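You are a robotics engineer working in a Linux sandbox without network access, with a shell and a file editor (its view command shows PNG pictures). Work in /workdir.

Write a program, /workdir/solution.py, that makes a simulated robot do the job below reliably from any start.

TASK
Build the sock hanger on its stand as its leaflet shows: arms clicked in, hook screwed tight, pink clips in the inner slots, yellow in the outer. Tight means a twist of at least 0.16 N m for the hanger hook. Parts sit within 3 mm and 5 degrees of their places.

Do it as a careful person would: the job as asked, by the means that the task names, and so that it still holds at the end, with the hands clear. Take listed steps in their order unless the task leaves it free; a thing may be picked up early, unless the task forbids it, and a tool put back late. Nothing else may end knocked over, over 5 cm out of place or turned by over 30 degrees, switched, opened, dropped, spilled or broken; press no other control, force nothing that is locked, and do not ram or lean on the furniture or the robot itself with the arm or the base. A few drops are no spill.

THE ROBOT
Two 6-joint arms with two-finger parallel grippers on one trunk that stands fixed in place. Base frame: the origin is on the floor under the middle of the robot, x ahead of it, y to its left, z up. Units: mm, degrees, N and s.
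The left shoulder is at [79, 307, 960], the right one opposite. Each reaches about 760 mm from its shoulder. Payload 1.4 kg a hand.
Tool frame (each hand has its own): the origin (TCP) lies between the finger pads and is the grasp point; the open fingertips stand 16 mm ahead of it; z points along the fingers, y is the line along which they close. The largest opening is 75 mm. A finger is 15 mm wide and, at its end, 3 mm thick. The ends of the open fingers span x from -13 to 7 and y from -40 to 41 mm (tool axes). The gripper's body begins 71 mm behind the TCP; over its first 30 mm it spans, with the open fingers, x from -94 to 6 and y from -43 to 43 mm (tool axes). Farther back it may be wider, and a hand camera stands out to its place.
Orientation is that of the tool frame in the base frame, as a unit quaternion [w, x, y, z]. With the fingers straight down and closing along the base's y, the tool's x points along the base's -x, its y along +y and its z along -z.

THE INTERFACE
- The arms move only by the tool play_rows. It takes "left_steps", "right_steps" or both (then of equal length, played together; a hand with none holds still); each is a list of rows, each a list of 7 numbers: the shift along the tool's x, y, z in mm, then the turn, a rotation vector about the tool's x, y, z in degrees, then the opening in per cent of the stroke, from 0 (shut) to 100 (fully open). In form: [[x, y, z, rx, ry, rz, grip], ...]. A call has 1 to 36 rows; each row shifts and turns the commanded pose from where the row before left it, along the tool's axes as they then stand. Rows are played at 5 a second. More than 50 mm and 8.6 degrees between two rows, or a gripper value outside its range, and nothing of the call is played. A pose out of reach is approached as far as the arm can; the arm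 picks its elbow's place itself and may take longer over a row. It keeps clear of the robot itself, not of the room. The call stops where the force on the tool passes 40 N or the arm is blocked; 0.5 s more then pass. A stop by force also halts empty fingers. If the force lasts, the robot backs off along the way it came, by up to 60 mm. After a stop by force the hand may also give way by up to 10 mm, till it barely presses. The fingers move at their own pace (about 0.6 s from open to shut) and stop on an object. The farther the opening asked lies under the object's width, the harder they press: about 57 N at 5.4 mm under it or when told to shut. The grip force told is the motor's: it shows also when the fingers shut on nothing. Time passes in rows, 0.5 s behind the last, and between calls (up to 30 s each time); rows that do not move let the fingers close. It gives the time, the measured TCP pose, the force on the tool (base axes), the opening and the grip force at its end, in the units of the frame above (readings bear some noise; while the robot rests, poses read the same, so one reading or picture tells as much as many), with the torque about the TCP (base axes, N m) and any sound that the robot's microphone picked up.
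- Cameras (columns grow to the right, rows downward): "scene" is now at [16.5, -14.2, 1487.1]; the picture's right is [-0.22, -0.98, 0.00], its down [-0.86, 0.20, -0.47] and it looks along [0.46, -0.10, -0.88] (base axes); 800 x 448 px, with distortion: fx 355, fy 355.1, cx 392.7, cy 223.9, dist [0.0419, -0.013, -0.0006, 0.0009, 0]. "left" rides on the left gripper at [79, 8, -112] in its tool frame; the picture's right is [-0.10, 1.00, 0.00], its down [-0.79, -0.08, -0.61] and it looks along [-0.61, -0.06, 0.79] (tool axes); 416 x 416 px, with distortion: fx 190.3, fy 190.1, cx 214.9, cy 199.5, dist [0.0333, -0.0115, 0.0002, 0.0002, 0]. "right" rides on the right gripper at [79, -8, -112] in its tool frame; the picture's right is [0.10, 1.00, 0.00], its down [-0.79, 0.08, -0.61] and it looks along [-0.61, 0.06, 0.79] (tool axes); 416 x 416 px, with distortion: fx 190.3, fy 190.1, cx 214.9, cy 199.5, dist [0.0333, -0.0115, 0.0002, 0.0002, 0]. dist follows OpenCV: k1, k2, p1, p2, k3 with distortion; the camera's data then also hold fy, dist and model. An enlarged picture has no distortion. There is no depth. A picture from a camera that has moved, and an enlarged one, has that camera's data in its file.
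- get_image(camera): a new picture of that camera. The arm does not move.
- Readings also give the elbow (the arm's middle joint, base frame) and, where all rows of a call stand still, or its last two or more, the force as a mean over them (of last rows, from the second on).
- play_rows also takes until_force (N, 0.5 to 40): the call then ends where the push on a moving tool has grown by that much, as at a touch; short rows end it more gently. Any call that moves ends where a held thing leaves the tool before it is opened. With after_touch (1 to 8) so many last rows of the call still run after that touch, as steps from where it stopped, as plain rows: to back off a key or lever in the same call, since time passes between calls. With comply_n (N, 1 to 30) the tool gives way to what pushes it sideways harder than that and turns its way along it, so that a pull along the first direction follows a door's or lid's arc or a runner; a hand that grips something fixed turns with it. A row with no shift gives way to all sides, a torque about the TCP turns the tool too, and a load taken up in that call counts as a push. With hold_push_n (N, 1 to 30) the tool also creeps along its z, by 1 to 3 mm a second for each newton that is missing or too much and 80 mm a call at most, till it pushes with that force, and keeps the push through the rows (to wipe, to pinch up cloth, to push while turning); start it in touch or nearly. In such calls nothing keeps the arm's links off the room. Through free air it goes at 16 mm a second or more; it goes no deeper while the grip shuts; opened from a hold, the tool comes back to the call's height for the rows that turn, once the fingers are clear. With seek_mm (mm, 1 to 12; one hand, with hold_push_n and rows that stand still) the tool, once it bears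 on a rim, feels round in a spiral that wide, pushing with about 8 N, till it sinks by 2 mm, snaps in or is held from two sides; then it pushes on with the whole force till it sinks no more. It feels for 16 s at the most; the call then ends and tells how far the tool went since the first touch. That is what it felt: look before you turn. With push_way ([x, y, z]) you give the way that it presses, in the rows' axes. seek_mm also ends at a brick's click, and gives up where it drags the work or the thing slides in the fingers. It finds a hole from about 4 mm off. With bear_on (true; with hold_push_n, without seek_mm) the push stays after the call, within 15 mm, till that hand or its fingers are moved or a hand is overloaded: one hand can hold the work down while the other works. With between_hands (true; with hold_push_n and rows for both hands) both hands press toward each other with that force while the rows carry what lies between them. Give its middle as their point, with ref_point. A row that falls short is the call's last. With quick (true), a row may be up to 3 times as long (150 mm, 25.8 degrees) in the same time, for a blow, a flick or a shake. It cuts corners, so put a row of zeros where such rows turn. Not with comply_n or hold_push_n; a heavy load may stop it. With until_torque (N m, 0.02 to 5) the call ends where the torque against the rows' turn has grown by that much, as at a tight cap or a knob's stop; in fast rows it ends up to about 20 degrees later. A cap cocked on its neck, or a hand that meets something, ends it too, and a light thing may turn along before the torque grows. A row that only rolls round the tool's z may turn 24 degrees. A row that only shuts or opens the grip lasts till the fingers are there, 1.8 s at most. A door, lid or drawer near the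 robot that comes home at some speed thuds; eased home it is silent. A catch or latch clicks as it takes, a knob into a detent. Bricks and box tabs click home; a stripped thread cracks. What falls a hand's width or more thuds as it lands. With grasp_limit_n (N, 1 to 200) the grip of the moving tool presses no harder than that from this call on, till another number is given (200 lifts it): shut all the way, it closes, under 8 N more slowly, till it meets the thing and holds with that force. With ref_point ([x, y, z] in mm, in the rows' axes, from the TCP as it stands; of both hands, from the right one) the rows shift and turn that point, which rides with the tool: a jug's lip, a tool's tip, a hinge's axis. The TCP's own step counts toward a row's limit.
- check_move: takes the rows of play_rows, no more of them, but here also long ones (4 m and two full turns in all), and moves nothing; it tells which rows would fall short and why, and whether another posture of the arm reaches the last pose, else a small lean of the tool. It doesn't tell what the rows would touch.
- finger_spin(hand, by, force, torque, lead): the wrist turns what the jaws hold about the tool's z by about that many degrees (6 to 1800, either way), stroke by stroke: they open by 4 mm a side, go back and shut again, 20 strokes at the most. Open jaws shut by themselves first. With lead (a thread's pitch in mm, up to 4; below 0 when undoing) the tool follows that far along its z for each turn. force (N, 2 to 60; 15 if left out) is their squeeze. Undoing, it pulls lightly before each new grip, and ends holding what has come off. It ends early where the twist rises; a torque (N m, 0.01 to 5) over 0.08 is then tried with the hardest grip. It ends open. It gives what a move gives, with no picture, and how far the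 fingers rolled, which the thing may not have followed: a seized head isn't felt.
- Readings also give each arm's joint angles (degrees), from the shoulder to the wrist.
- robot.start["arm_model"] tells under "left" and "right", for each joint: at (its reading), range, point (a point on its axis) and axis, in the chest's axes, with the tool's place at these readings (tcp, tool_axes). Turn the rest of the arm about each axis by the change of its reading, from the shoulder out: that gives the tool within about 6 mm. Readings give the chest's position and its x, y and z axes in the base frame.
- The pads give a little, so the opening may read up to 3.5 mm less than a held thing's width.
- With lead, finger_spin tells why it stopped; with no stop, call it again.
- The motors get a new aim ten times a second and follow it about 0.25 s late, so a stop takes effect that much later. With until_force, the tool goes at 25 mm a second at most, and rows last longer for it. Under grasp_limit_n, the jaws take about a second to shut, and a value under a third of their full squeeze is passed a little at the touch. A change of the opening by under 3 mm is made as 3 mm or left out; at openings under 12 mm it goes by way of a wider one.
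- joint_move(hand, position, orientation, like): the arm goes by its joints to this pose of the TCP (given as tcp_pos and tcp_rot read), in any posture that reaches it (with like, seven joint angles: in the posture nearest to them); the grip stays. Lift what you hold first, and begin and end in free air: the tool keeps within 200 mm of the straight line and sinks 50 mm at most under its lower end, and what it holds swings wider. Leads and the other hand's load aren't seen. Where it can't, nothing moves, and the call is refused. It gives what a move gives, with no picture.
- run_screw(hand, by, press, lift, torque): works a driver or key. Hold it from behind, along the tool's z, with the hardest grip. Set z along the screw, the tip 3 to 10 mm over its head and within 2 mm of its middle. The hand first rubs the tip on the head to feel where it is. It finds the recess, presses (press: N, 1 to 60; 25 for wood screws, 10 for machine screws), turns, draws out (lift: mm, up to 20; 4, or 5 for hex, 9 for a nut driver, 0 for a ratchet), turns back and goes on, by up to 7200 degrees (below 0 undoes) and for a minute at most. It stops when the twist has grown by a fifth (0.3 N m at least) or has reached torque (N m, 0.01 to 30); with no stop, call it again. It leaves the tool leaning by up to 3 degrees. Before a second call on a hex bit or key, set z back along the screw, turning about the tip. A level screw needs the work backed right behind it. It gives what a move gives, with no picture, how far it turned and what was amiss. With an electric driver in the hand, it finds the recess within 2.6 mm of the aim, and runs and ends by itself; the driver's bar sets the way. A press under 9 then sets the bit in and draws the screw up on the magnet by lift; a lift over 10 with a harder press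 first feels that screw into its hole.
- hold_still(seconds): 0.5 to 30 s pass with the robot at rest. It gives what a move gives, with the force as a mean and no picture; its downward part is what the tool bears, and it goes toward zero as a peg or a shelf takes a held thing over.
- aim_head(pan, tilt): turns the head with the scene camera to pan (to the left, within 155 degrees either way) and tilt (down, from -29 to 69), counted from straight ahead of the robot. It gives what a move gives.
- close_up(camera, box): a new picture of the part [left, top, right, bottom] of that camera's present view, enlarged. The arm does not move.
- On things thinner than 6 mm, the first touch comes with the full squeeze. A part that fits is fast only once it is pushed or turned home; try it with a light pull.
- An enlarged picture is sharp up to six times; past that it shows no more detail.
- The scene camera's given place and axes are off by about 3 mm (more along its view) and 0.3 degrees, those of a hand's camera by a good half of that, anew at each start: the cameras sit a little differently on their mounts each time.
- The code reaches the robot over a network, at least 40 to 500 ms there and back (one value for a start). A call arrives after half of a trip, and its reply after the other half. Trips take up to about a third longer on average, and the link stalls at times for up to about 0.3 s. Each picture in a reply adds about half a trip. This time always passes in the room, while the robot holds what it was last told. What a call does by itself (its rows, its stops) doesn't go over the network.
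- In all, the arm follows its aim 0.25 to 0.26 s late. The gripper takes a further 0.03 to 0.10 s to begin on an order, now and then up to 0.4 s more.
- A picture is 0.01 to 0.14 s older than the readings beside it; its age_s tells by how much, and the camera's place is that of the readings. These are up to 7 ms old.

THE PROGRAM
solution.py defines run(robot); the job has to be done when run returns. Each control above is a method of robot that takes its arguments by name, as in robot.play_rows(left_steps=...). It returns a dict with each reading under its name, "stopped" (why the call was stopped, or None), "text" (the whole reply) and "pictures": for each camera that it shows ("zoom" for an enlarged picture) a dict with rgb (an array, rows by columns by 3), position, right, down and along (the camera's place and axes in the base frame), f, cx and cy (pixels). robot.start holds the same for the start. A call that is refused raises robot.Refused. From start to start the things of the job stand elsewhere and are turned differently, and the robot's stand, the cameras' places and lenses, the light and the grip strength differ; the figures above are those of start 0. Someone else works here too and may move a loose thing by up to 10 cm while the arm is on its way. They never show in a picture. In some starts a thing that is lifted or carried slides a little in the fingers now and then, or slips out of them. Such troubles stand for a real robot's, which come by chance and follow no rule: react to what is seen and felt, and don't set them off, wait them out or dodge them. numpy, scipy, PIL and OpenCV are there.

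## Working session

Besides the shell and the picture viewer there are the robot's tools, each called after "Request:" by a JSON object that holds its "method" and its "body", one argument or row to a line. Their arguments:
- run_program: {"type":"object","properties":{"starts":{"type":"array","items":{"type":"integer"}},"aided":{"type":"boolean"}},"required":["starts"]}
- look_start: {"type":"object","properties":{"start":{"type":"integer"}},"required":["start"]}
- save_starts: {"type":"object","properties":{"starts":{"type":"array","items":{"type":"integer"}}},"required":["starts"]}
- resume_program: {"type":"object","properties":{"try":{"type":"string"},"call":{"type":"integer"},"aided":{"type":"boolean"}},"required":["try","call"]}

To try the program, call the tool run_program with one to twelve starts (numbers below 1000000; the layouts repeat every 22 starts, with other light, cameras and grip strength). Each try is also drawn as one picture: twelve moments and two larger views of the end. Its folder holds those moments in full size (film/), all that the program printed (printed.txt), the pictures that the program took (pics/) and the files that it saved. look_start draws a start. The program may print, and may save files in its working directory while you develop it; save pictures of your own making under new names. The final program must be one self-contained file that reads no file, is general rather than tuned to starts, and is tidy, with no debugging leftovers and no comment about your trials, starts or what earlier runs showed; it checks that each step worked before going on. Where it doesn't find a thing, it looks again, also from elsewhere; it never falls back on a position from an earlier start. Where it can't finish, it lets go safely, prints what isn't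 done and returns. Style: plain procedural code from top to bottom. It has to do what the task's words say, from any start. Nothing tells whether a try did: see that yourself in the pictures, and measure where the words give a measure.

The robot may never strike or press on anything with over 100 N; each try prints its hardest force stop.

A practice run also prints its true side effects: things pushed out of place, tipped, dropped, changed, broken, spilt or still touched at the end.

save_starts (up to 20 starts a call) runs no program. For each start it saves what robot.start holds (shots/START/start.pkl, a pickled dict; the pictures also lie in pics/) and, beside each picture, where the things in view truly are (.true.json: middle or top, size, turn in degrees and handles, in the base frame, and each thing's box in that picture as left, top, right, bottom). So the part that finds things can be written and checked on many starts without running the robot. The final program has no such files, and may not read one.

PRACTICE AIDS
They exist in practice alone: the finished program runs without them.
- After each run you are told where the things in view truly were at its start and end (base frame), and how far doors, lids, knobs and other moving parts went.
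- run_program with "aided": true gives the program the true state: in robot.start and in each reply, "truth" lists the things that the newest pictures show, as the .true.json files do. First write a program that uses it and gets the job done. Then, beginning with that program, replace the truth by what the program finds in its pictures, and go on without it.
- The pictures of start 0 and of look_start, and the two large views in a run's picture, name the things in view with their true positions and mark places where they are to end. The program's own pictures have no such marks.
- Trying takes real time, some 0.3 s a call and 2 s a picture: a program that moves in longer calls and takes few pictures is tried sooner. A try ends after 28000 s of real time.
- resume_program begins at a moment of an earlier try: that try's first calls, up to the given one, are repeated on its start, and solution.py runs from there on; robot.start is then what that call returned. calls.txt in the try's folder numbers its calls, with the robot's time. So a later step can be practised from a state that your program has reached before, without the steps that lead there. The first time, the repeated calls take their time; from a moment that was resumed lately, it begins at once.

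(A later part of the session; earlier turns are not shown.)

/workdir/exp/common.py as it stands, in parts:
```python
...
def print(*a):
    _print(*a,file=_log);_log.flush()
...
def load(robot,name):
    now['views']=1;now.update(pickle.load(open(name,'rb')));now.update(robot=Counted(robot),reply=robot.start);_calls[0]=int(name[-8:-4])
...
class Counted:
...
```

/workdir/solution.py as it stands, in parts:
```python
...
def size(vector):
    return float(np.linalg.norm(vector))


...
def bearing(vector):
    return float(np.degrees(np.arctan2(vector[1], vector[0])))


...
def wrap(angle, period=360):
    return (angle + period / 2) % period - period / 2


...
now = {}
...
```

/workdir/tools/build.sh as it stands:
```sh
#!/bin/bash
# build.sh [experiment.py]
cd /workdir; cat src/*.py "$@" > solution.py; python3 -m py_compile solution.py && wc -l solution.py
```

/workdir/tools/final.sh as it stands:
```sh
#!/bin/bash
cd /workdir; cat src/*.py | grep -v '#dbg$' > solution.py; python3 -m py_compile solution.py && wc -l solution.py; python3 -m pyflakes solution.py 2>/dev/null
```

```bash
cd /workdir; cat src/70_plan.py src/75_carry.py; cat exp/common.py exp/clips.py exp/drop.py
```

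```text
# ---------------------------------------------------------------- choosing hand, grip and way

HOP = 7.0
ROLLS = (0, 3, -3, 5, -5, 7, -7, 9, -9)


def way_out(stop, maps):
    """The shift that takes a part out of its slot or from under the hanger; None where it can be lifted straight."""
    points = points_of(stop)
    if stop["site"] == "slot":
        return slot_way(stop) * (15 + ((frame_of(stop)[:3, 3] - points) @ slot_way(stop)).max()) + 5 * UP
    if stop["site"] == "table" and points[:, 2].max() < HUB_TOP and (maps[2][cells(points[from_hub(points) < 155])] > HUB_TOP).any():
        nearest = (points[from_hub(points).argmin()] - now["hub"][:3, 3]) * (1, 1, 0)
        return unit(nearest) * 158 - nearest + UP * min(25, HUB_TOP - 6 - points[:, 2].max())


def gape(stop):
    """How wide the fingers come apart for a part at a stop."""
    return 50 if stop["kind"] == "hook" and lean(frame_of(stop)) > 45 else KIT[stop["kind"]]["wide"]


def rolling(tools):
    """How awkward it is that one finger stands lower than the other."""
    return (tools[..., 2, 1] / 0.4) ** 2


def efforts(stop, maps, picking):
    """For each hand and grip, how awkward it is to hold a part at a stop."""
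    kit, frame = KIT[stop["kind"]], frame_of(stop)
    tools = frame @ kit["grips"]
    usable = kit["fine"] & (rolling(tools) < 2.4) & (tools[..., 2, 2] < dict(stud=-0.62, slot=-0.08, hole=-0.08).get(stop["site"], -0.49))
    if stop["site"] == "pocket":
        usable &= (TILTS >= -10) & (TILTS <= np.array([[55], [50]]))
    lift, side = dict(slot=75, hole=90).get(stop["site"], 20), way_out(stop, maps)
    width = gape(stop) if picking or stop["site"] != "pocket" else 20
    cost = np.full((2, *usable.shape), np.inf)
    for i, hand in enumerate(HANDS):
        cost[i][usable] = effort(hand, tools[usable], width, maps, lift, side)
        for turn in (-20, -40, -60) if stop["site"] == "stud" else ():
            cost[i][usable] = np.maximum(cost[i][usable], effort(hand, frame @ spin(turn) @ kit["grips"][usable], width, maps))
    return cost + rolling(tools) + stop.get("strain", 0) + 4 * (side is not None and stop["site"] == "table")


def tipped(cost):
    """Efforts for setting the hook down on a slant, from which it drops upright."""
    padded = np.pad(cost, ((0, 0), (0, 0), (6, 6)), constant_values=np.inf)
    return np.array([padded[..., 6 + k:6 + k + cost.shape[2]] + (k / 3) ** 2 for k in range(-6, 7)])


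def slanting(stop):
    return stop["kind"] == "hook" and stop["site"] == "table" and lean(stop["frame"]) < 10


def free_spots(maps):
    """Some spots of the bare table, clear of the hanger."""
    grid = np.stack(np.meshgrid(np.arange(240, 700, 20), np.arange(-400, 420, 20), [TABLE]), -1).reshape(-1, 3)
    grid = grid[(from_hub(grid) > 175) & np.all([on_ground(grid + (*step, 0)) for step in circle(45, 8)], axis=0)]
    free = cv2.distanceTransform((maps[0] <= TABLE).astype(np.uint8), cv2.DIST_L2, 3)[cells(grid)] * CELL
    free, spots = np.minimum(free, 90) - grid[:, 0] / 25, []
    while len(spots) < 12 and free.max() > 8:
        spots.append(grid[free.argmax()])
        free[np.linalg.norm(grid - spots[-1], axis=1) < 55] = 0
    return spots


def bare(points, maps):
    return on_ground(points).all() and maps[2][cells(points)].max() <= TABLE


def table_stops(kind, maps):
    """Stops on the bare table, where a part can be set down to be taken anew with another grip or hand."""
    rests = KIT[kind]["rests"][1:2] if kind == "arm" else KIT[kind]["rests"]
    frames = [spin(yaw, spot) @ rest for spot in free_spots(maps) for rest in rests for yaw in range(0, 360, 20)]
    return [dict(kind=kind, site="table", frame=frame, strain=3 * ramp((inv(now["table"]) @ frame)[0, 3], -190, -290))
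            for frame in frames if bare(apply(frame, KIT[kind]["points"]), maps)]


def slot_stops(kind):
    """Stops in the free slots, where a clip can hang to be taken anew."""
    return [on_hanger(kind, k, yaw) for k in vacant(kind) for yaw in range(0, 360, 20) if kind in SLOT_RADIUS]


def askew(stop, roll):
    """A pocket entered with the arm rolled a little, which its play allows and which gains reach."""
    local = stop["local"] @ pose((0, 0, -9), (roll, 0, 0)) @ pose((0, 0, 9))
    return dict(stop, local=local, frame=hanger() @ local, strain=abs(roll) * 0.7)


def open_goals(kind):
    """The free places for a kind of part; each is a list of stops that are all equally right.

    As in the leaflet, three arms go into every other pocket first."""
    free = [k for k in range(COUNTS[kind]) if (kind, k) not in now["built"]]
    if kind == "arm" and 3 < len(free) < 6:
        free = [k for k in free if ("arm", (k + 2) % 6) in now["built"] or ("arm", (k + 4) % 6) in now["built"]]
    if kind == "arm":
        return [[askew(on_hanger(kind, k), roll) for roll in ROLLS] for k in free]
    return [[on_hanger(kind, k, yaw) for yaw in range(0, 360, 20 if kind == "hook" else 180)] for k in free]


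def routes(things, urgent=(), aside=()):
    """For each free place, the first move on the easiest way there; the most awkward place comes first.

    A way has up to two stops between. With aside (parts to keep clear of), it begins with one on the table.
    A move is the place's name, the thing, the hand, the grip, the stop and the slant at which to let go there."""
    kind, habit = things[0]["kind"], ((abs(TILTS) - 25) / 45) ** 2 + 0.5 * (TILTS < 0)
    picks = np.array([efforts(thing, reliefs(thing), True) + habit for thing in things])
    haste = np.reshape([20 * among(thing, urgent) for thing in things], (-1, 1, 1, 1))
    maps, moves, stops = reliefs(*things[:len(things) == 1]), [], None
    for goal in open_goals(kind):
        ends = np.array([efforts(stop, maps, False) for stop in goal])
        options, onward, name = goal, ends, goal[0]["name"]
        if aside or (picks + ends.min(0) - haste).min() > HOP - haste.max():
            if stops is None:
                later = reliefs(*things[:len(things) == 1], more=aside)
                stops = [] if aside else slot_stops(kind)
                stops += table_stops(kind, later) if aside or any(thing["site"] == "table" for thing in things) else []
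                takes = np.array([efforts(stop, later, True) for stop in stops]).reshape(-1, *ends.shape[1:])
                leaves = np.array([tipped(c).min(0) if slanting(stop) else c for stop, c in zip(stops, takes)]).reshape(takes.shape)
            for _ in range(2):
                worth = HOP + (takes + habit + onward.min(0)).min((1, 2, 3))
                options = goal + [dict(stop, bound=name) for stop in stops]
                onward = np.concatenate([ends, leaves + worth[:, None, None, None]])
            onward[:len(goal)] += np.inf if aside else 0
        total = picks + onward.min(0)
        i, *grip = np.unravel_index((total - haste).argmin(), total.shape)
        stop = options[onward[(slice(None), *grip)].argmin()]
        slant = 5 * (tipped(efforts(stop, later, True))[(slice(None), *grip)].argmin() - 6) if slanting(stop) else 0
        urge = total.min() * (-1 if aside else 1) + 1000 * (things[i].get("bound") == name)
        if total.min() < np.inf:
            moves.append((urge, name, things[i], HANDS[grip[0]], KIT[kind]["grips"][grip[1], grip[2]], stop, slant))
        now["log"] = now.get("log", []) + [round(float(total.min()), 1)]  #dbg
    return [move_[1:] for move_ in sorted(moves, key=lambda move_: -move_[0])]


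def hindered(things, arms):
    """The things that get harder to take once these arms stand."""
    return [thing for thing in things if arms and
            efforts(thing, reliefs(thing, more=arms), True).min() > efforts(thing, reliefs(thing), True).min() + 2.5]


def grounded(kind, frame, height=0):
    return raised(frame, TABLE + height - apply(frame, KIT[kind]["bulk"])[:, 2].min())


def leaning(frame, pitch, roll):
    """An arm's frame with its root lifted by pitch over its tip, and rolled."""
    return frame @ pose((136, 0, 0), (0, pitch, 0)) @ pose((-136, 0, 0), (roll, 0, 0))


def odd_grips(thing):
    """Grips on the thin stretches of a part as it lies, in the part's frame. They may be somewhat askew."""
    kind, frame = thing["kind"], thing["frame"]
    along = bearing(frame[:3, :3] @ KIT[kind]["long"])
    tools = np.array([spin(along + way + yaw, spot) @ pose(turn=(roll, 0, 0)) @ pinch((0, 0, 1.5), 0, tilt)
                      for spot in apply(frame, KIT[kind]["stretches"]) for way in (0, 180) for yaw in range(-40, 41, 20)
                      for roll in range(-30, 31, 15) for tilt in range(-36, 61, 12)])
    lifted = np.array([over_table(tool, ODD_WIDE, TABLE) for tool in tools])
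    odd = inv(frame) @ lifted[np.linalg.norm((lifted - tools)[:, :3, 3], axis=1) < 4]
    odd = odd[untouched(KIT[kind]["shape"], odd, ODD_WIDE - 4)]
    return odd[untouched(KIT[kind]["shape"], [squared(kind, grip) for grip in odd], ODD_THICK[1])]


def fetch_move(thing):
    """The easiest way to lay a part down handier with an odd grip: cost, hand, grip and the frame in which to let go.

    An arm that is let go askew or leaning drops onto its feet; one on its back may first be laid on its side."""
    kind, maps, later, drops = thing["kind"], reliefs(thing), reliefs(thing, more=arms_to_come()), [(0, 0, 0)]
    if kind == "arm":
        drops = [(pitch, roll, (roll / 12) ** 2 + pitch / 8) for pitch in (0, 10) for roll in range(-24, 25, 8)]
        drops += [(pitch, 0, pitch / 8) for pitch in (45, 52, 59)]
        drops += [(0, side * roll, 3 * HOP + abs(roll - 90) / 4) for side in (1, -1) for roll in (88, 96, 104) if lean(thing["frame"]) > 135]
    stops = [(stop["frame"], efforts(stop, later, True).min() + stop["strain"] + 2 * HOP * (kind == "hook" and not slanting(stop)))
             for stop in table_stops(kind, later)]
    frames = np.array([grounded(kind, leaning(frame, *drop[:2]), 1) for frame, _ in stops for drop in drops]).reshape(-1, 4, 4)
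    landing = np.array([handy + drop[2] for _, handy in stops for drop in drops])
    odd, corners, best = odd_grips(thing), np.vstack(hand_parts(ODD_WIDE)), (np.inf,)
    tools, skew = thing["frame"] @ odd, np.array([size(between(grip, squared(kind, grip))[3:]) for grip in odd])
    for hand in HANDS:
        picks = effort(hand, tools, ODD_WIDE, maps, 20, way_out(thing, maps)) + rolling(tools) + (skew / 18) ** 2
        for i in np.argsort(picks):
            if picks[i] + landing.min(initial=np.inf) < best[0]:
                ends = frames @ squared(kind, odd[i])
                lifts = np.maximum(0, TABLE + 6 * (corners[:, 2] < -11) - ends[:, 2, :3] @ corners.T - ends[:, 2, 3:]).max(1)
                ends[:, 2, 3] += lifts
                total = picks[i] + landing + rolling(ends) + 2 * (1 + ends[:, 2, 2]) + (lifts / 6) ** 2
                rows = np.argsort(total + np.maximum(0, 25 - reserve(hand, ends)) ** 2 / 20)[:30]
                for row, cost in zip(rows, total[rows] + effort(hand, ends[rows], ODD_WIDE, maps)):
                    best = min(best, (cost, hand, odd[i], frames[row]), key=lambda move_: move_[0])
    return best


def stranded():
    """The parts on the table that no usual grip takes on to their places."""
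    return [thing for thing in now["things"] if thing["site"] == "table" and
            (efforts(thing, reliefs(thing), True).min() > 8 or thing["kind"] == "arm" and lean(thing["frame"]) > 30)]


def arms_to_come():
    return [on_hanger("arm", k) for k in range(6) if ("arm", k) not in now["built"]]


def choose(kind):
    """The next move of a kind of part, if there is one. What an arm of the hanger would shut in is used or put aside before."""
    things = [thing for thing in now["things"] if thing["kind"] == kind]
    if not things:
        raise lost("the next %s part" % kind)
    coming = arms_to_come()
    urgent = hindered([thing for thing in now["things"] if thing["site"] == "table" and "bound" not in thing], coming)
    fallen = [thing for thing in things if thing.get("fallen")]
    moves = routes([thing for thing in things if thing["site"] == "slot"][:1] or things, urgent + fallen)
    if not moves:
        return None
    for name, thing, *rest in moves:
        if not hindered([other for other in urgent if other is not thing], [on_hanger(*name)]):
            return thing, *rest
    for thing in hindered([other for other in urgent if other is not moves[0][1]], [on_hanger(*moves[0][0])]):
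        for move_ in routes([thing], aside=coming):
            return move_[1:]
    return moves[0][1:]


def clearing_move(kind):
    """The move that lays the nearest neighbour of a shut-in part aside."""
    shut_in = [thing for thing in now["things"] if thing["kind"] == kind]
    near = [(np.linalg.norm(points_of(thing)[::9, None, :2] - points_of(other)[::9, :2], axis=2).min(), other)
            for thing in shut_in for other in now["things"] if other["kind"] != kind and "local" not in other]
    for gap, other in sorted(near, key=lambda pair: pair[0]):
        for move_ in routes([other], aside=shut_in + arms_to_come()) if gap < 70 else ():
            return move_[1:]
    raise Trouble("no way was found to bring the next %s part to its place" % kind)


# ---------------------------------------------------------------- taking and carrying
# now["holding"] tells the hand, the kind of part, the openings that suit the grip and, as "held", the part's frame in the tool's.

def load_of(hand):
    holding = now["holding"]
    return apply(holding["held"], KIT[holding["kind"]]["points"]) if holding and holding["hand"] == hand else ()


def travel(hand, target):
    """Takes the tool to the target, well clear of everything. An empty hand goes high; a held part stays low."""
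    start, maps, errors = where(hand), reliefs(), now["errors"][hand]
    base, width, load = footing(hand, errors), max(opening(hand), now["width"][hand]), load_of(hand)
    heights = np.arange(min(start[2, 3], target[2, 3]), 1070, 20)
    ends = np.array([[joints_for(hand, inv(base) @ raised(tool, height - tool[2, 3]), 509) for tool in (start, target)] for height in heights])
    ends = ends.clip(JOINT_LOW + 2 + errors[:6], JOINT_HIGH - 2 + errors[:6])
    count = int(np.ptp(ends, axis=1).max() / 4) + 2
    grid = np.array([[base @ links(hand, q)[-1] for q in np.linspace(*pair, count)] for pair in ends])
    first, last = ((abs(heights - tool[2, 3]).argmin(), i) for tool, i in ((start, 0), (target, count - 1)))
    grid[first], grid[last] = start, target
    cost = np.array([[np.array([1000, 20, 4, 0])[room(hand, raised(row, drop), width, maps, load)] for row in grid] for drop in (0, -12)])
    cost = cost + 0.02 * (grid[..., 2, 3] - TABLE if len(load) else np.maximum(0, 900 - grid[..., 2, 3]))
    queue, reached = [(0, [first])], set()
    while queue[0][1][-1] != last:
        total, path = heapq.heappop(queue)
        if path[-1] not in reached:
            reached.add(path[-1])
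            k, i = path[-1]
            onward = [((k + up, i), cost[0, k + up, i] + 1) for up in (1, -1) if 0 <= k + up < len(heights)]
            for node, more in onward + [((k, i + 1), cost[1, k, i:i + 2].max())] * (i + 1 < count):
                heapq.heappush(queue, (total + more, path + [node]))
    path = queue[0][1]
    corners = [node for before, node, after in zip(path, path[1:], path[2:]) if after[1] - before[1] == 1]
    way = [grid[node] for node in path for _ in range(1 + (node in corners))]
    print("   way", round(queue[0][0]), [int(grid[node][2, 3]) for node in path[::4]], max(cost[0][node] for node in path).round())  #dbg
    if not move(hand, *way[1:]):
        raise Trouble("the %s hand stopped on its way: %s" % (hand, now["reply"]["stopped"]))
    if size((where(hand) - target)[:3, 3]) > 15:
        back = [reading_for(hand, tool) for tool in way[:-7:-1]]
        play(hand, steps_along(back[0], back[1:], 20, 8))
        raise Trouble("the %s hand met something on its way" % hand)


def parked(hand):
    return size(where(hand)[:3, 3] - rest_pose(hand)[:3, 3]) < 40


def park(hand):
    if not parked(hand):
        travel(hand, rest_pose(hand))


def approach(hand, target, width):
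    """Takes the other hand out of the way and this one, opened so wide, to the target."""
    park(HANDS[hand == "left"])
    now["width"][hand] = width
    travel(hand, target)


def focus_of(kind, hand, frame):
    """Of an arm, only the stretch near the fingers is looked at; the hook is not enlarged so far that its flutes count."""
    x = np.clip(apply(inv(frame) @ where(hand), (0, 0, 12))[0], 27, 100)
    return dict(arm=column(oblong(max(15, x - 60), min(136, x + 63), -12, 9), -10, 9), hook=column(circle(36, 8), 0, 72)).get(kind)


def colour_of(fit):
    """Whether a fitted clip is pink or yellow."""
    rgb = fit["picture"]["rgb"]
    points = apply(fit["view"], KIT["pink"]["points"])
    u, v = np.round(pixels(fit["picture"], points[~hidden(points, np.zeros(3), fit["cover"], 1.0)])).astype(int).T
    shades = (rgb[v.clip(0, len(rgb) - 1), u.clip(0, len(rgb) - 1)] + 1.0) / now["white"]
    red, green, blue = np.median(shades[np.argsort(shades.min(1) / shades[:, 0])[:len(shades) // 2 + 1]], axis=0)
    return "yellow" if green - blue > 0.15 * red else "pink"


def find(hand, thing, frame, reach):
    """Where the hand's camera sees a thing that should be within reach (mm) of a frame."""
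    kind, upright = thing["kind"], thing["site"] in ("hole", "slot")
    pivot = apply(frame, KIT[kind]["spot"])
    turns = (0,) if reach < 5 or upright else (0, -4, 4) if kind == "arm" else (0, -10, 10)
    guesses = perches(frame, thing) if thing["site"] == "slot" else [swung(frame, pivot, turn) for turn in turns]
    if kind == "hook" and lean(frame) > 45 and reach > 5:
        guesses += [frame @ spin(turn) for turn in (-15, 15)]
    if thing["site"] == "hole" and reach > 5:
        guesses += [frame @ pose((0, 0, -60), (*tilt, 0)) @ pose((0, 0, 60)) for tilt in circle(5, 6)]
    fit = sight(hand, KIT[kind]["shape"], guesses, reach, (4, 4, 1, 1.5, 1.5, 0.2) if upright else (4, 4, 3, 2, 2, 4),
                around(hand, frame, thing), focus_of(kind, hand, frame))
    if fit["share"] < (0.55 if reach > 5 else 0.45) or kind in SLOT_RADIUS and colour_of(fit) != kind:
        now["missed"].append(frame[:3, 3])
        raise Trouble("the %s part is not where it was seen" % kind)
    return fit["frame"]


def grips_part(hand, thick):
    return thick[0] < opening(hand) < thick[1]


def in_hand():
    """Sees anew how the held part sits in the fingers; if it seems to have slid, it is sought more widely."""
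    hand, kind, held, thick = (now["holding"][key] for key in ("hand", "kind", "held", "thick"))
    if not grips_part(hand, thick):
        raise Trouble("the %s part has slipped" % kind)
    pad, fits = where(hand) @ pose((0, 0, 12)), []
    give = np.array([1, 1, 1, 1, 1, 0.1 if kind in SLOT_RADIUS else 1.5])
    slides = [(0, turn, 0) for turn in range(-27, 28, 3)]
    slides += [held[:3, :3] @ KIT[kind]["long"] * turn for turn in range(-90, 91, 9) if thick == ODD_THICK]
    for turns, reach in (([(0, 0, 0)], 3), (slides, 7)):
        guesses = [pad @ pose(turn=turn) @ pose((0, 0, -12)) @ held for turn in turns]
        fits.append(sight(hand, KIT[kind]["shape"], guesses, reach, give * (1 + reach / 4), around(hand, where(hand) @ held),
                          focus_of(kind, hand, where(hand) @ held)))
        if fits[0]["share"] > 0.7:
            break
    fit = fits[-1] if fits[-1]["share"] > fits[0]["share"] + 0.08 else fits[0]
    if fit["share"] < 0.45:
        raise Trouble("the %s part is not seen in the fingers" % kind)
    now["holding"]["held"] = inv(where(hand)) @ fit["frame"]


def held_solids():
    holding = now["holding"]
    return placed(KIT[holding["kind"]]["shape"], where(holding["hand"]) @ holding["held"])[1]


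def over_table(tool, width, level):
    """The pose, lifted if need be so that the fingertips stay clear of the table's level."""
    return backed(tool, max(0, level + 1.5 - apply(tool, hand_points(width)[0])[:, 2].min()) / size(tool[:2, 1]))


def pick(thing, hand, grip, width, thick):
    """Takes a thing, guided by the hand's camera, and lifts it clear. Tells whether the grip suited the thing as it was seen."""
    kind, frame = thing["kind"], frame_of(thing)
    approach(hand, backed(frame @ grip, 35), width)
    frame = find(hand, thing, frame, 12)
    for height in (12, 0):
        level = apply(frame, KIT[kind]["bulk"])[:, 2].min() if thing["site"] == "table" else TABLE
        tool = over_table(frame @ grip, width, level)
        if reserve(hand, tool) < -4:
            thing["frame"] = frame
            return False
        if not move(hand, backed(tool, height), pace=10):
            raise Trouble("the fingers met something beside the %s part" % kind)
        frame = find(hand, thing, frame, 3) if height else frame
    settle(hand, tool, 0.8, 3)
    set_width(hand, 0)
    shift = way_out(thing, reliefs(thing))
    steps = [raised(tool, 20), raised(tool, 40)] if shift is None else [raised(tool, shift[2]), pose(shift) @ tool]
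    if not (grips_part(hand, thick) and all(move(hand, step, pace=8, rest=0) for step in steps)):
        raise Trouble("the fingers did not get the %s part" % kind)
    now["things"] = [it for it in now["things"] if it is not thing]
    grip = inv(frame) @ tool
    now["holding"] = dict(hand=hand, kind=kind, held=inv(squared(kind, grip) if thick == ODD_THICK else grip), thick=thick)
    in_hand()
    return True


def unload(hand):
    """Eases off until the tool no longer presses down."""
    for _ in range(6):
        if force(hand)[2] < 4:
            break
        play(hand, [np.r_[where(hand)[2, :3] * force(hand)[2] / 4, 0, 0, 0]] * 3)


def release(hand, width, height=35):
    """Opens the fingers and lifts the hand straight off."""
    set_width(hand, width)
    now["holding"] = None
    move(hand, backed(where(hand), height), pace=12)


def lay_down(hand):
    """Lays what the hand holds, as flat as it can, on a free spot of the table."""
    maps, load = reliefs(), load_of(hand)
    bulk = np.vstack([load, hand_points(30)[0]])
    tools = [tool_pose(spot, heading, tilt) for spot in free_spots(maps)[:5] for heading in range(-90, 91, 30) for tilt in range(-30, 61, 5)]
    tools = np.array([raised(tool, TABLE + 2 - apply(tool, bulk)[:, 2].min()) for tool in tools])
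    cost = [apply(tool, load.mean(0))[2] + 100 * (not bare(apply(tool, load), maps)) for tool in tools]
    tool = tools[(cost + effort(hand, tools, 64, maps)).argmin()]
    travel(hand, raised(tool, 30))
    move(hand, tool, pace=6)
    unload(hand)
    release(hand, opening(hand) + 20)


def free_hands():
    """Sets down what is held and takes both hands out of the way."""
    for hand in HANDS:
        if not parked(hand):
            unload(hand)
            if now["holding"] and now["holding"]["hand"] == hand and opening(hand) > 2.5:
                lay_down(hand)
            else:
                release(hand, now["width"][hand] or opening(hand) + 20, 25)
            park(hand)
import pickle,os,time,traceback
np.set_printoptions(precision=2,suppress=True,linewidth=170)
_log=open('log.txt','w');_print=print
def print(*a):
    _print(*a,file=_log);_log.flush()
def trace(t):
    if not isinstance(t,Trouble):print(traceback.format_exc());_print('EXC',repr(t)[:80])
def extra(r):
    return [l for l in r['text'].split('\n') if l and not l.startswith(('left_','right_','clock','chest','head','left joints','right joints','stops so far'))]
def show(h,tag='',T=None):
    r=now['reply'];W=where(h)
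    print(tag,h[0],'t',r['clock'],W[:3,3],'' if T is None else np.r_[W[:3,3]-T[:3,3],rotvec(W@inv(T))],'F',force(h),'op',opening(h),r['stopped'] or '',extra(r) or '')
_travel=travel
def travel(hand,target):
    _travel(hand,target);m=size((where(hand)-target)[:3,3])
    if m>5:print('   arrival',round(m,1))
def save(name):
    pickle.dump({k:v for k,v in now.items() if k!='robot'},open(name+'.pkl','wb'))
def load(robot,name):
    now['views']=1;now.update(pickle.load(open(name,'rb')));now.update(robot=Counted(robot),reply=robot.start);_calls[0]=int(name[-8:-4])
def snap(cam,P,r,tag=''):
    C=eye_of(cam);pts=apply(inv(C),np.array(P,float)+np.vstack([np.eye(3),-np.eye(3)])*r)
    return close_up(cam,pts,2)
def draw(p,m,X,cover=(),scale=2,im=None,col=(255,0,0)):
    if im is None:im=cv2.resize(p['rgb'],None,fx=scale,fy=scale,interpolation=cv2.INTER_CUBIC)
    for u in in_sight(p,m,X,cover)[1]:
        cv2.circle(im,tuple(int(v) for v in((u+.5)*scale-.5)*16),12,col,-1,cv2.LINE_AA,4)
    return im
_sight=sight;_n=[0];_calls=[0]
class Counted:
    def __init__(s,r):s.r=r;s.start=r.start;s.Refused=r.Refused
    def __getattr__(s,k):
        f=getattr(s.r,k)
        def g(**a):
            _calls[0]+=1;return f(**a)
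        return g
def sight(camera,shape,guesses,reach,give,cover=(),focus=None):
    import sys
    f=_sight(camera,shape,guesses,reach,give,cover,focus);_n[0]+=1
    if 'picture' in f:
        im=draw(f['picture'],shape,f['view'],f['cover'],1.5);cv2.putText(im,f"{_n[0]} {f['share']:.2f} {f['count']}",(5,30),0,1,(0,255,0),2)
        cv2.imwrite(f'fit{_n[0]:03d}.jpg',im[:,:,::-1],[1,80])
    print('   fit',_n[0],sys._getframe(1).f_code.co_name,camera[0],round(f['share'],2),f['count'],between(guesses[0],f['frame']))
    return f
_play=play
def play(hand,steps,**o):
    import sys
    d=_play(hand,steps,**o);r=now['reply']
    if r['stopped'] or extra(r) or 'hold_push_n' in o or abs(force(hand)).max()>16:show(hand,'   play#%d %s %s'%(_calls[0],sys._getframe(2+('_play2' in globals())).f_code.co_name,o.get('hold_push_n','')))
    return d
_choose=choose
def choose(*a):
    save('at%04d'%_calls[0]);print('--- call',_calls[0],'real',round(time.time()-_t0))
    return _choose(*a)
_settle=settle
def settle(hand,target,*a):
    c=_calls[0];_settle(hand,target,*a);m=between(where(hand),target)
    if size(m[:3])>1.2:print('   settle',_calls[0]-c,m,round(reserve(hand,target)))
_survey=survey
def survey():
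    _survey();print('survey',[(t['kind'],t['frame'][:3,3].round().tolist(),round(lean(t['frame']))) for t in now['things'] if t['site']=='table'],sum(t['site']=='hole' for t in now['things']),'built',len(now['built']),'twist',round(now['twist'],1))
_panorama=panorama
def panorama(camera):
    p=_panorama(camera);now['pano']={k:v for k,v in p.items() if k!='rgb'};cv2.imwrite('pano%04d.jpg'%_calls[0],p['rgb'][:,:,::-1],[1,95]);save('sv%04d'%_calls[0]);return p
_run=run;_t0=time.time()
def run(robot):
    try:
        (main if 'main' in globals() else lambda r:_run(Counted(r)))(robot)
    except Exception:
        t=traceback.format_exc();print(t);_print(t[-130:])
    _print([l.replace('Setback: the','')[:44].strip() for l in open('log.txt') if l.startswith(('Setback','Not done','The sock'))]);_print('calls',_calls[0],'real',round(time.time()-_t0),'built',len(now.get('built',())))
import sys
_sight2=sight;_truth=[None]
_getattr=Counted.__getattr__
def _ga(s,k):
    g=_getattr(s,k)
    def h(**a):
        r=g(**a)
        if r.get('truth'):_truth[0]=r['truth']
        return r
    return h
Counted.__getattr__=_ga
def sight(camera,shape,guesses,reach,give,cover=(),focus=None):
    f=_sight(camera,shape,guesses,reach,give,cover,focus);_n[0]+=1;who=sys._getframe(1).f_code.co_name
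    if 'picture' in f:
        im=draw(f['picture'],shape,f['view'],f['cover'],1.5);cv2.putText(im,f"{_n[0]} {f['share']:.2f} {f['count']}",(5,30),0,1,(0,255,0),2)
        cv2.imwrite(f'fit{_n[0]:03d}.jpg',im[:,:,::-1],[1,80])
        if shape is CLIP:pickle.dump(dict(who=who,picture={k:v for k,v in f['picture'].items() if k in('rgb','f','cx','cy')},cover=f['cover'],eye=eye_of(camera),guesses=guesses,reach=reach,give=give,frame=f['frame'],truth=_truth[0],hub=hanger()),open(f'clip{_n[0]:03d}.pkl','wb'))
    print('   fit',_n[0],who,camera[0],round(f['share'],2),f['count'],between(guesses[0],f['frame']))
    return f
import random,sys
SETBACKS,MOVES=40,100
_rng=random.Random();_drop=dict(phase=None,n={},last=0)
DROP=dict(arm=(0.4,3),hook=(0.5,1),pink=(0.25,1),yellow=(0.25,1))
_pick=pick
def pick(thing,*a):
    k=thing['kind'];p,n=DROP[k];_drop['phase']=None
    _rng.seed(int(now['hub'][0,3]*1000)+_calls[0])
    if _drop['n'].get(k,0)<n and _drop['last']<1 and not thing.get('fallen') and _rng.random()<p:
        _drop['phase']=_rng.choice(['lift','travel','travel','place']);_drop['kind']=k
    else:_drop['last']=0
    return _pick(thing,*a)
_play2=play
def play(hand,steps,**o):
    names=[sys._getframe(i).f_code.co_name for i in (1,2)]
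    ph=_drop['phase']
    if ph and now['width'][hand]==0 and opening(hand)>3 and (ph=='lift' and names[1]=='<genexpr>' and _rng.random()<0.5 or ph!='place' and names[1]=='travel' or names[0]=='move' and names[1] in('slide_clip','into_pocket','onto_stud') and (names[1]!='slide_clip' or _rng.random()<0.5)):
        _drop['phase']=None;i=int(len(steps)*_rng.random()**(1 if ph=='place' else 1.5));k=_drop['kind'];_drop['n'][k]=_drop['n'].get(k,0)+1;_drop['last']+=1
        rows=[[*map(float,s),(opening(hand)+10)/0.75 if j>=i else 0] for j,s in enumerate(list(steps[:i+1])+[np.zeros(6)]*3)][-36:]
        now['reply']=now['robot'].play_rows(**{hand+'_steps':rows})
        if ph=='place':now['width'][hand]=opening(hand)
        else:set_width(hand,0)
        show(hand,'DROP '+ph);now['slack'][hand]=np.zeros(6);now['holding']=None;raise Trouble('forced '+k+' '+ph)
    return _play2(hand,steps,**o)
```

```bash
cd /workdir; tools/final.sh; ls runs/041_start12 | grep -v -E 'fit|pano|sv0|at0' ; cat runs/041_start12/printed.txt | tail -20; python3 - <<'E'
import json,glob
f=sorted(glob.glob('shots/*/pics/*scene.true.json'))[0]
d=json.load(open(f));print(f);print(json.dumps(d)[:2500])
E
ls runs | wc -l; du -sh runs; df -h /workdir | tail -1
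```

```text
2155 solution.py
at1136.pkl
at1171.pkl
at1215.pkl
at1253.pkl
at1289.pkl
at1328.pkl
at1353.pkl
at1399.pkl
at1439.pkl
at1474.pkl
at1506.pkl
at1562.pkl
at1607.pkl
at1640.pkl
at1670.pkl
at1713.pkl
at1752.pkl
at1765.pkl
at1775.pkl
at1785.pkl
at1795.pkl
at1805.pkl
at1815.pkl
at1825.pkl
calls.txt
film
film.png
log.txt
pics
printed.txt
solution.py
sv1136.pkl
sv1353.pkl
sv1399.pkl
sv1531.pkl
sv1562.pkl
sv1607.pkl
sv1765.pkl
sv1775.pkl
sv1785.pkl
sv1795.pkl
sv1805.pkl
sv1815.pkl
sv1825.pkl
['Setback: forced arm travel', 'Setback: forced arm place', 'arm part is not where it was seen', 'Setback: forced arm place', 'arm part is not where it was seen', 'Setback: an arm does not enter its pocket', 'arm part is not where it was seen', 'Setback: forced pink lift', 'Setback: forced yellow lift', 'Setback: no way was found to bring the next', 'Setback: no way was found to bring the next', 'Setback: no way was found to bring the next', 'Setback: no way was found to bring the next', 'Setback: no way was found to bring the next', 'Setback: no way was found to bring the next', 'Setback: no way was found to bring the next', 'Setback: no way was found to bring the next', 'Not done: 1 yellow part(s) not in place, an']
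calls 1825 real 3005 built 18
shots/0/pics/000_scene.true.json
{"time_s": 0.0, "things": [{"name": "hanger arm", "centre": [307.0, 125.0, 738.0], "size": [121.0, 21.0, 21.0], "yaw": -85.0, "tilt": 0, "foot_top_z": [728.0, 748.0], "box": [273, 268, 330, 294]}, {"name": "pink hanger clip", "centre": [352.0, -205.0, 769.0], "size": [18.0, 13.0, 88.0], "yaw": -112.0, "tilt": 0, "foot_top_z": [725.0, 813.0], "box": [437, 217, 447, 234]}, {"name": "yellow hanger clip", "centre": [336.0, -246.0, 769.0], "size": [18.0, 13.0, 88.0], "yaw": -112.0, "tilt": 0, "foot_top_z": [725.0, 813.0], "box": [456, 219, 467, 237]}, {"name": "hanger arm", "centre": [355.0, 129.0, 738.0], "size": [121.0, 21.0, 21.0], "yaw": -85.0, "tilt": 0, "foot_top_z": [728.0, 748.0], "box": [269, 250, 325, 274]}, {"name": "pink hanger clip", "centre": [377.0, -262.0, 769.0], "size": [18.0, 13.0, 88.0], "yaw": -112.0, "tilt": 0, "foot_top_z": [725.0, 813.0], "box": [457, 202, 468, 220]}, {"name": "yellow hanger clip", "centre": [393.0, -221.0, 769.0], "size": [18.0, 13.0, 88.0], "yaw": -112.0, "tilt": 0, "foot_top_z": [725.0, 813.0], "box": [439, 199, 448, 218]}, {"name": "hanger arm", "centre": [402.0, 134.0, 738.0], "size": [121.0, 21.0, 21.0], "yaw": -85.0, "tilt": 0, "foot_top_z": [728.0, 748.0], "box": [266, 232, 320, 256]}, {"name": "pink hanger clip", "centre": [434.0, -237.0, 769.0], "size": [18.0, 13.0, 88.0], "yaw": -112.0, "tilt": 0, "foot_top_z": [725.0, 813.0], "box": [440, 183, 450, 202]}, {"name": "yellow hanger clip", "centre": [418.0, -278.0, 769.0], "size": [18.0, 13.0, 88.0], "yaw": -112.0, "tilt": 0, "foot_top_z": [725.0, 813.0], "box": [459, 186, 469, 204]}, {"name": "hanger arm", "centre": [450.0, 138.0, 738.0], "size": [121.0, 21.0, 21.0], "yaw": -85.0, "tilt": 0, "foot_top_z": [728.0, 748.0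], "box": [263, 215, 316, 237]}, {"name": "pink hanger clip", "centre": [459.0, -294.0, 769.0], "size": [18.0, 13.0, 88.0], "yaw": -112.0, "tilt": 0, "foot_top_z": [725.0, 813.0], "box": [460, 170, 471, 189]}, {"name": "yellow hanger clip", "centre": [475.0, -253.0, 769.0], "size": [18.0, 13.0, 88.0], "yaw": -112.0, "tilt": 0, "foot_top_z": [725.0, 813.0], "box": [442, 168, 452, 187]}, {"name": "hanger arm", "centre": [498.0, 143.0, 738.0], "size": [121.0, 21.0, 21.0], "yaw": -85.0, "tilt": 0, "foot_top_z": [728.0, 748.0], "box": [260, 198, 312, 221]}, {"name": "pink hanger clip", "centre": [516.0, -270.0, 769.0], "size": [18.0, 13.0, 88.0], "yaw": -112.0, "tilt": 0, "foot_top_z": [725.0, 813.0], "box": [444, 153, 452, 172]}, {"name": "yellow hange
109
13G	runs
/dev/vda        252G   14G   68G  18% /
```

```bash
cd /workdir; cat tools/lg.sh tools/ov.sh tools/resume.sh tools/sub.py; for s in 4 15 16 6; do echo == $s; grep -n -E 'Setback|DROP|Not done|is built' runs/041_start$s/log.txt | cut -c1-170; done
```

```text
#!/bin/bash
# lg.sh RUN from-call to-call : log between the given planning moments
awk -v a=$2 -v b=${3:-99999} '/^--- call/{c=$3} c>=a&&c<=b' /workdir/runs/$1/log.txt | grep -v '^ *File\|^    [ ~^a-z(]\|^$' | sed 's/  */ /g' | cut -c1-${W:-170}
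#!/bin/bash
grep -v '^ *File\|^    [ ~^a-z(]\|^$\|^   fit\|^   play\|^down\|^stroke\|^   check\|^   settle\|^   way\|^   leaflet\|^leaflet\|^block\|^survey' /workdir/runs/$1/log.txt | sed 's/  */ /g;s/\. / /g;s/\.\]/]/g' | awk '/^--- call/{printf "#%s ",$3;next}1' | cut -c1-130 | uniq -f1
#!/bin/bash
# resume.sh RUN CALL [exp]
cd /workdir; printf "def main(robot):\n    load(robot,'/workdir/runs/$1/at%04d.pkl');build();finish()\n" $2 > /tmp/resume.py; tools/build.sh exp/common.py /tmp/resume.py $3
def sub(p,a,b):
    p='/workdir/src/'+[f for f in __import__('os').listdir('/workdir/src') if f.startswith(p)][0] if p[0].isdigit() else p
    s=open(p).read();assert s.count(a)==1,(p,s.count(a),a);open(p,'w').write(s.replace(a,b))
def cut(p,a,b,new):
    import os
    p='/workdir/src/'+[f for f in os.listdir('/workdir/src') if f.startswith(p)][0]
    s=open(p).read();i=s.index(a);j=s.index(b,i) if b else len(s);open(p,'w').write(s[:i]+new+s[j:])
== 4
68:DROP place l t 323.0 [529.33  -0.39 833.31]  F [ 4.7 -3.3  0.1] op 20.8  
69:Setback: forced arm place
86:Setback: the arm part is not where it was seen
119:Setback: the arm part is not where it was seen
151:Setback: the arm part is not where it was seen
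191:DROP travel l t 933.7 [468.85 292.52 798.16]  F [-3.7 -0.5  0.7] op 0.0  
192:Setback: forced arm travel
262:Setback: the arm part is not where it was seen
294:Setback: the arm part is not where it was seen
326:Setback: the arm part is not where it was seen
328:Not done: 3 arm part(s) not in place, 1 hook part(s) not in place, 6 pink part(s) not in place, 6 yellow part(s) not in place, hook not tight
== 15
40:DROP travel r t 166.7 [414.32   6.18 780.64]  F [ 4.4  3.5 -1.8] op 0.0  
41:Setback: forced arm travel
125:DROP travel l t 453.2 [491.24 162.01 800.44]  F [ 0.7 -0.6 -1.1] op 0.0  
126:Setback: forced arm travel
174:DROP travel l t 599.3 [436.95 233.32 813.01]  F [ 1.3 -0.5 -1.8] op 0.0  
175:Setback: forced arm travel
255:DROP travel l t 849.3 [598.82 215.34 794.07]  F [-3.2  1.2 -0.3] op 0.0  
256:Setback: forced hook travel
515:DROP travel r t 1646.7 [566.61  13.96 941.89]  F [-6.9 -4.  -2.4] op 0.0  
516:Setback: forced pink travel
587:Setback: no way was found to bring the next pink part to its place
611:Setback: no way was found to bring the next pink part to its place
636:Setback: no way was found to bring the next pink part to its place
661:Setback: no way was found to bring the next pink part to its place
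685:Setback: no way was found to bring the next pink part to its place
709:Setback: no way was found to bring the next pink part to its place
733:Setback: no way was found to bring the next pink part to its place
757:Setback: no way was found to bring the next pink part to its place
759:Not done: 1 pink part(s) not in place, 6 yellow part(s) not in place
== 16
80:Setback: the yellow part is not where it was seen
143:DROP travel l t 485.0 [465.83 211.31 802.19]  F [ 2.4 -1.4 -1.6] op 0.0  
144:Setback: forced arm travel
231:DROP travel r t 770.2 [363.01  91.32 814.24]  F [-2.7 -1.6 -0.1] op 0.0  
232:Setback: forced arm travel
314:DROP place r t 1020.0 [521.89 -78.68 828.72]  F [1.2 0.6 1.1] op 20.7  
315:Setback: forced arm place
374:DROP lift l t 1169.4 [637.06 101.37 777.32]  F [-2.2 -0.3  1.2] op 0.0  
375:Setback: forced hook lift
396:Setback: the fingers did not get the hook part
417:Setback: no way was found to bring the next hook part to its place
702:DROP lift r t 2046.7 [ 508.77 -254.07  826.91]  F [-0.8  1.  -1.5] op 0.0  
703:Setback: forced pink lift
947:DROP travel r t 2654.4 [ 587.7  -186.28  943.35]  F [ 5.7 -0.4  0.6] op 0.0  
948:Setback: forced yellow travel
1002:Setback: the yellow part is not where it was seen
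1031:Setback: the yellow part is not where it was seen
1062:Setback: no way was found to bring the next yellow part to its place
1098:Setback: the yellow part is not where it was seen
1135:Setback: no way was found to bring the next yellow part to its place
1166:Setback: no way was found to bring the next yellow part to its place
1202:Setback: no way was found to bring the next yellow part to its place
1204:Not done: 1 yellow part(s) not in place
== 6
20:DROP travel l t 98.9 [428.71   0.58 800.33]  F [ 0.  -0.2 -1.4] op 0.0  
21:Setback: forced arm travel
101:DROP travel r t 321.5 [344.56 152.62 795.87]  F [-2.6 -3.7  1.1] op 0.0  
102:Setback: forced arm travel
139:DROP travel r t 414.4 [486.57 -87.47 894.93]  F [5.5 2.2 0.9] op 0.0  
140:Setback: forced arm travel
162:Setback: the right hand stopped on its way: None
535:DROP travel r t 1402.5 [ 491.2  -231.75  942.61]  F [1.3 1.2 1.5] op 0.0  
536:Setback: forced pink travel
558:Setback: the pink part is not where it was seen
580:Setback: the pink part is not where it was seen
866:The sock hanger is built.
```

```bash
cd /workdir; cat > exp/tl.py <<'E'
_hung={}
_getattr=Counted.__getattr__
def _note(truth,what):
    if now.get('hub') is None:return
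    c=now['hub'][:3,3];arms=[t for t in truth if t['name']=='hanger arm' and abs(t['centre'][2]-810)<3]
    for t in truth:
        if 'clip' in t['name'] and 783<t['centre'][2]<800:
            d=np.array(t['centre'][:2])-c[:2];r=size(d)
            if not 66<r<135:continue
            b=bearing(d);k=int(round((b-bearing(now['hub'][:3,0]))/60))%6
            ys=[wrap(a['yaw']-b,60) for a in arms];ref=b+(np.median(ys) if ys else 0)
            v=np.array([wrap(t['yaw']-ref,180),t['tilt'],r-(76 if r<100 else 125),np.radians(b-ref)*r,t['centre'][2]-788])
            key=(t['name'][0],k);old=_hung.get(key)
            if old is None or abs(v-old)[0]>1.6 or abs(v-old)[1]>1 or abs(v-old)[2:].max()>1.6:
                _hung[key]=v;print('   TRUE',key,'#%d'%_calls[0],what,len(arms),v.round(1))
def _ga(s,k):
    g=_getattr(s,k)
    def h(**a):
        r=g(**a)
        if r.get('truth') and k in('close_up','get_image'):_note(r['truth'],a.get('camera'))
        return r
    return h
Counted.__getattr__=_ga
E
tools/build.sh exp/common.py exp/tl.py; grep -c . solution.py
```

```text
2268 solution.py
1800
```

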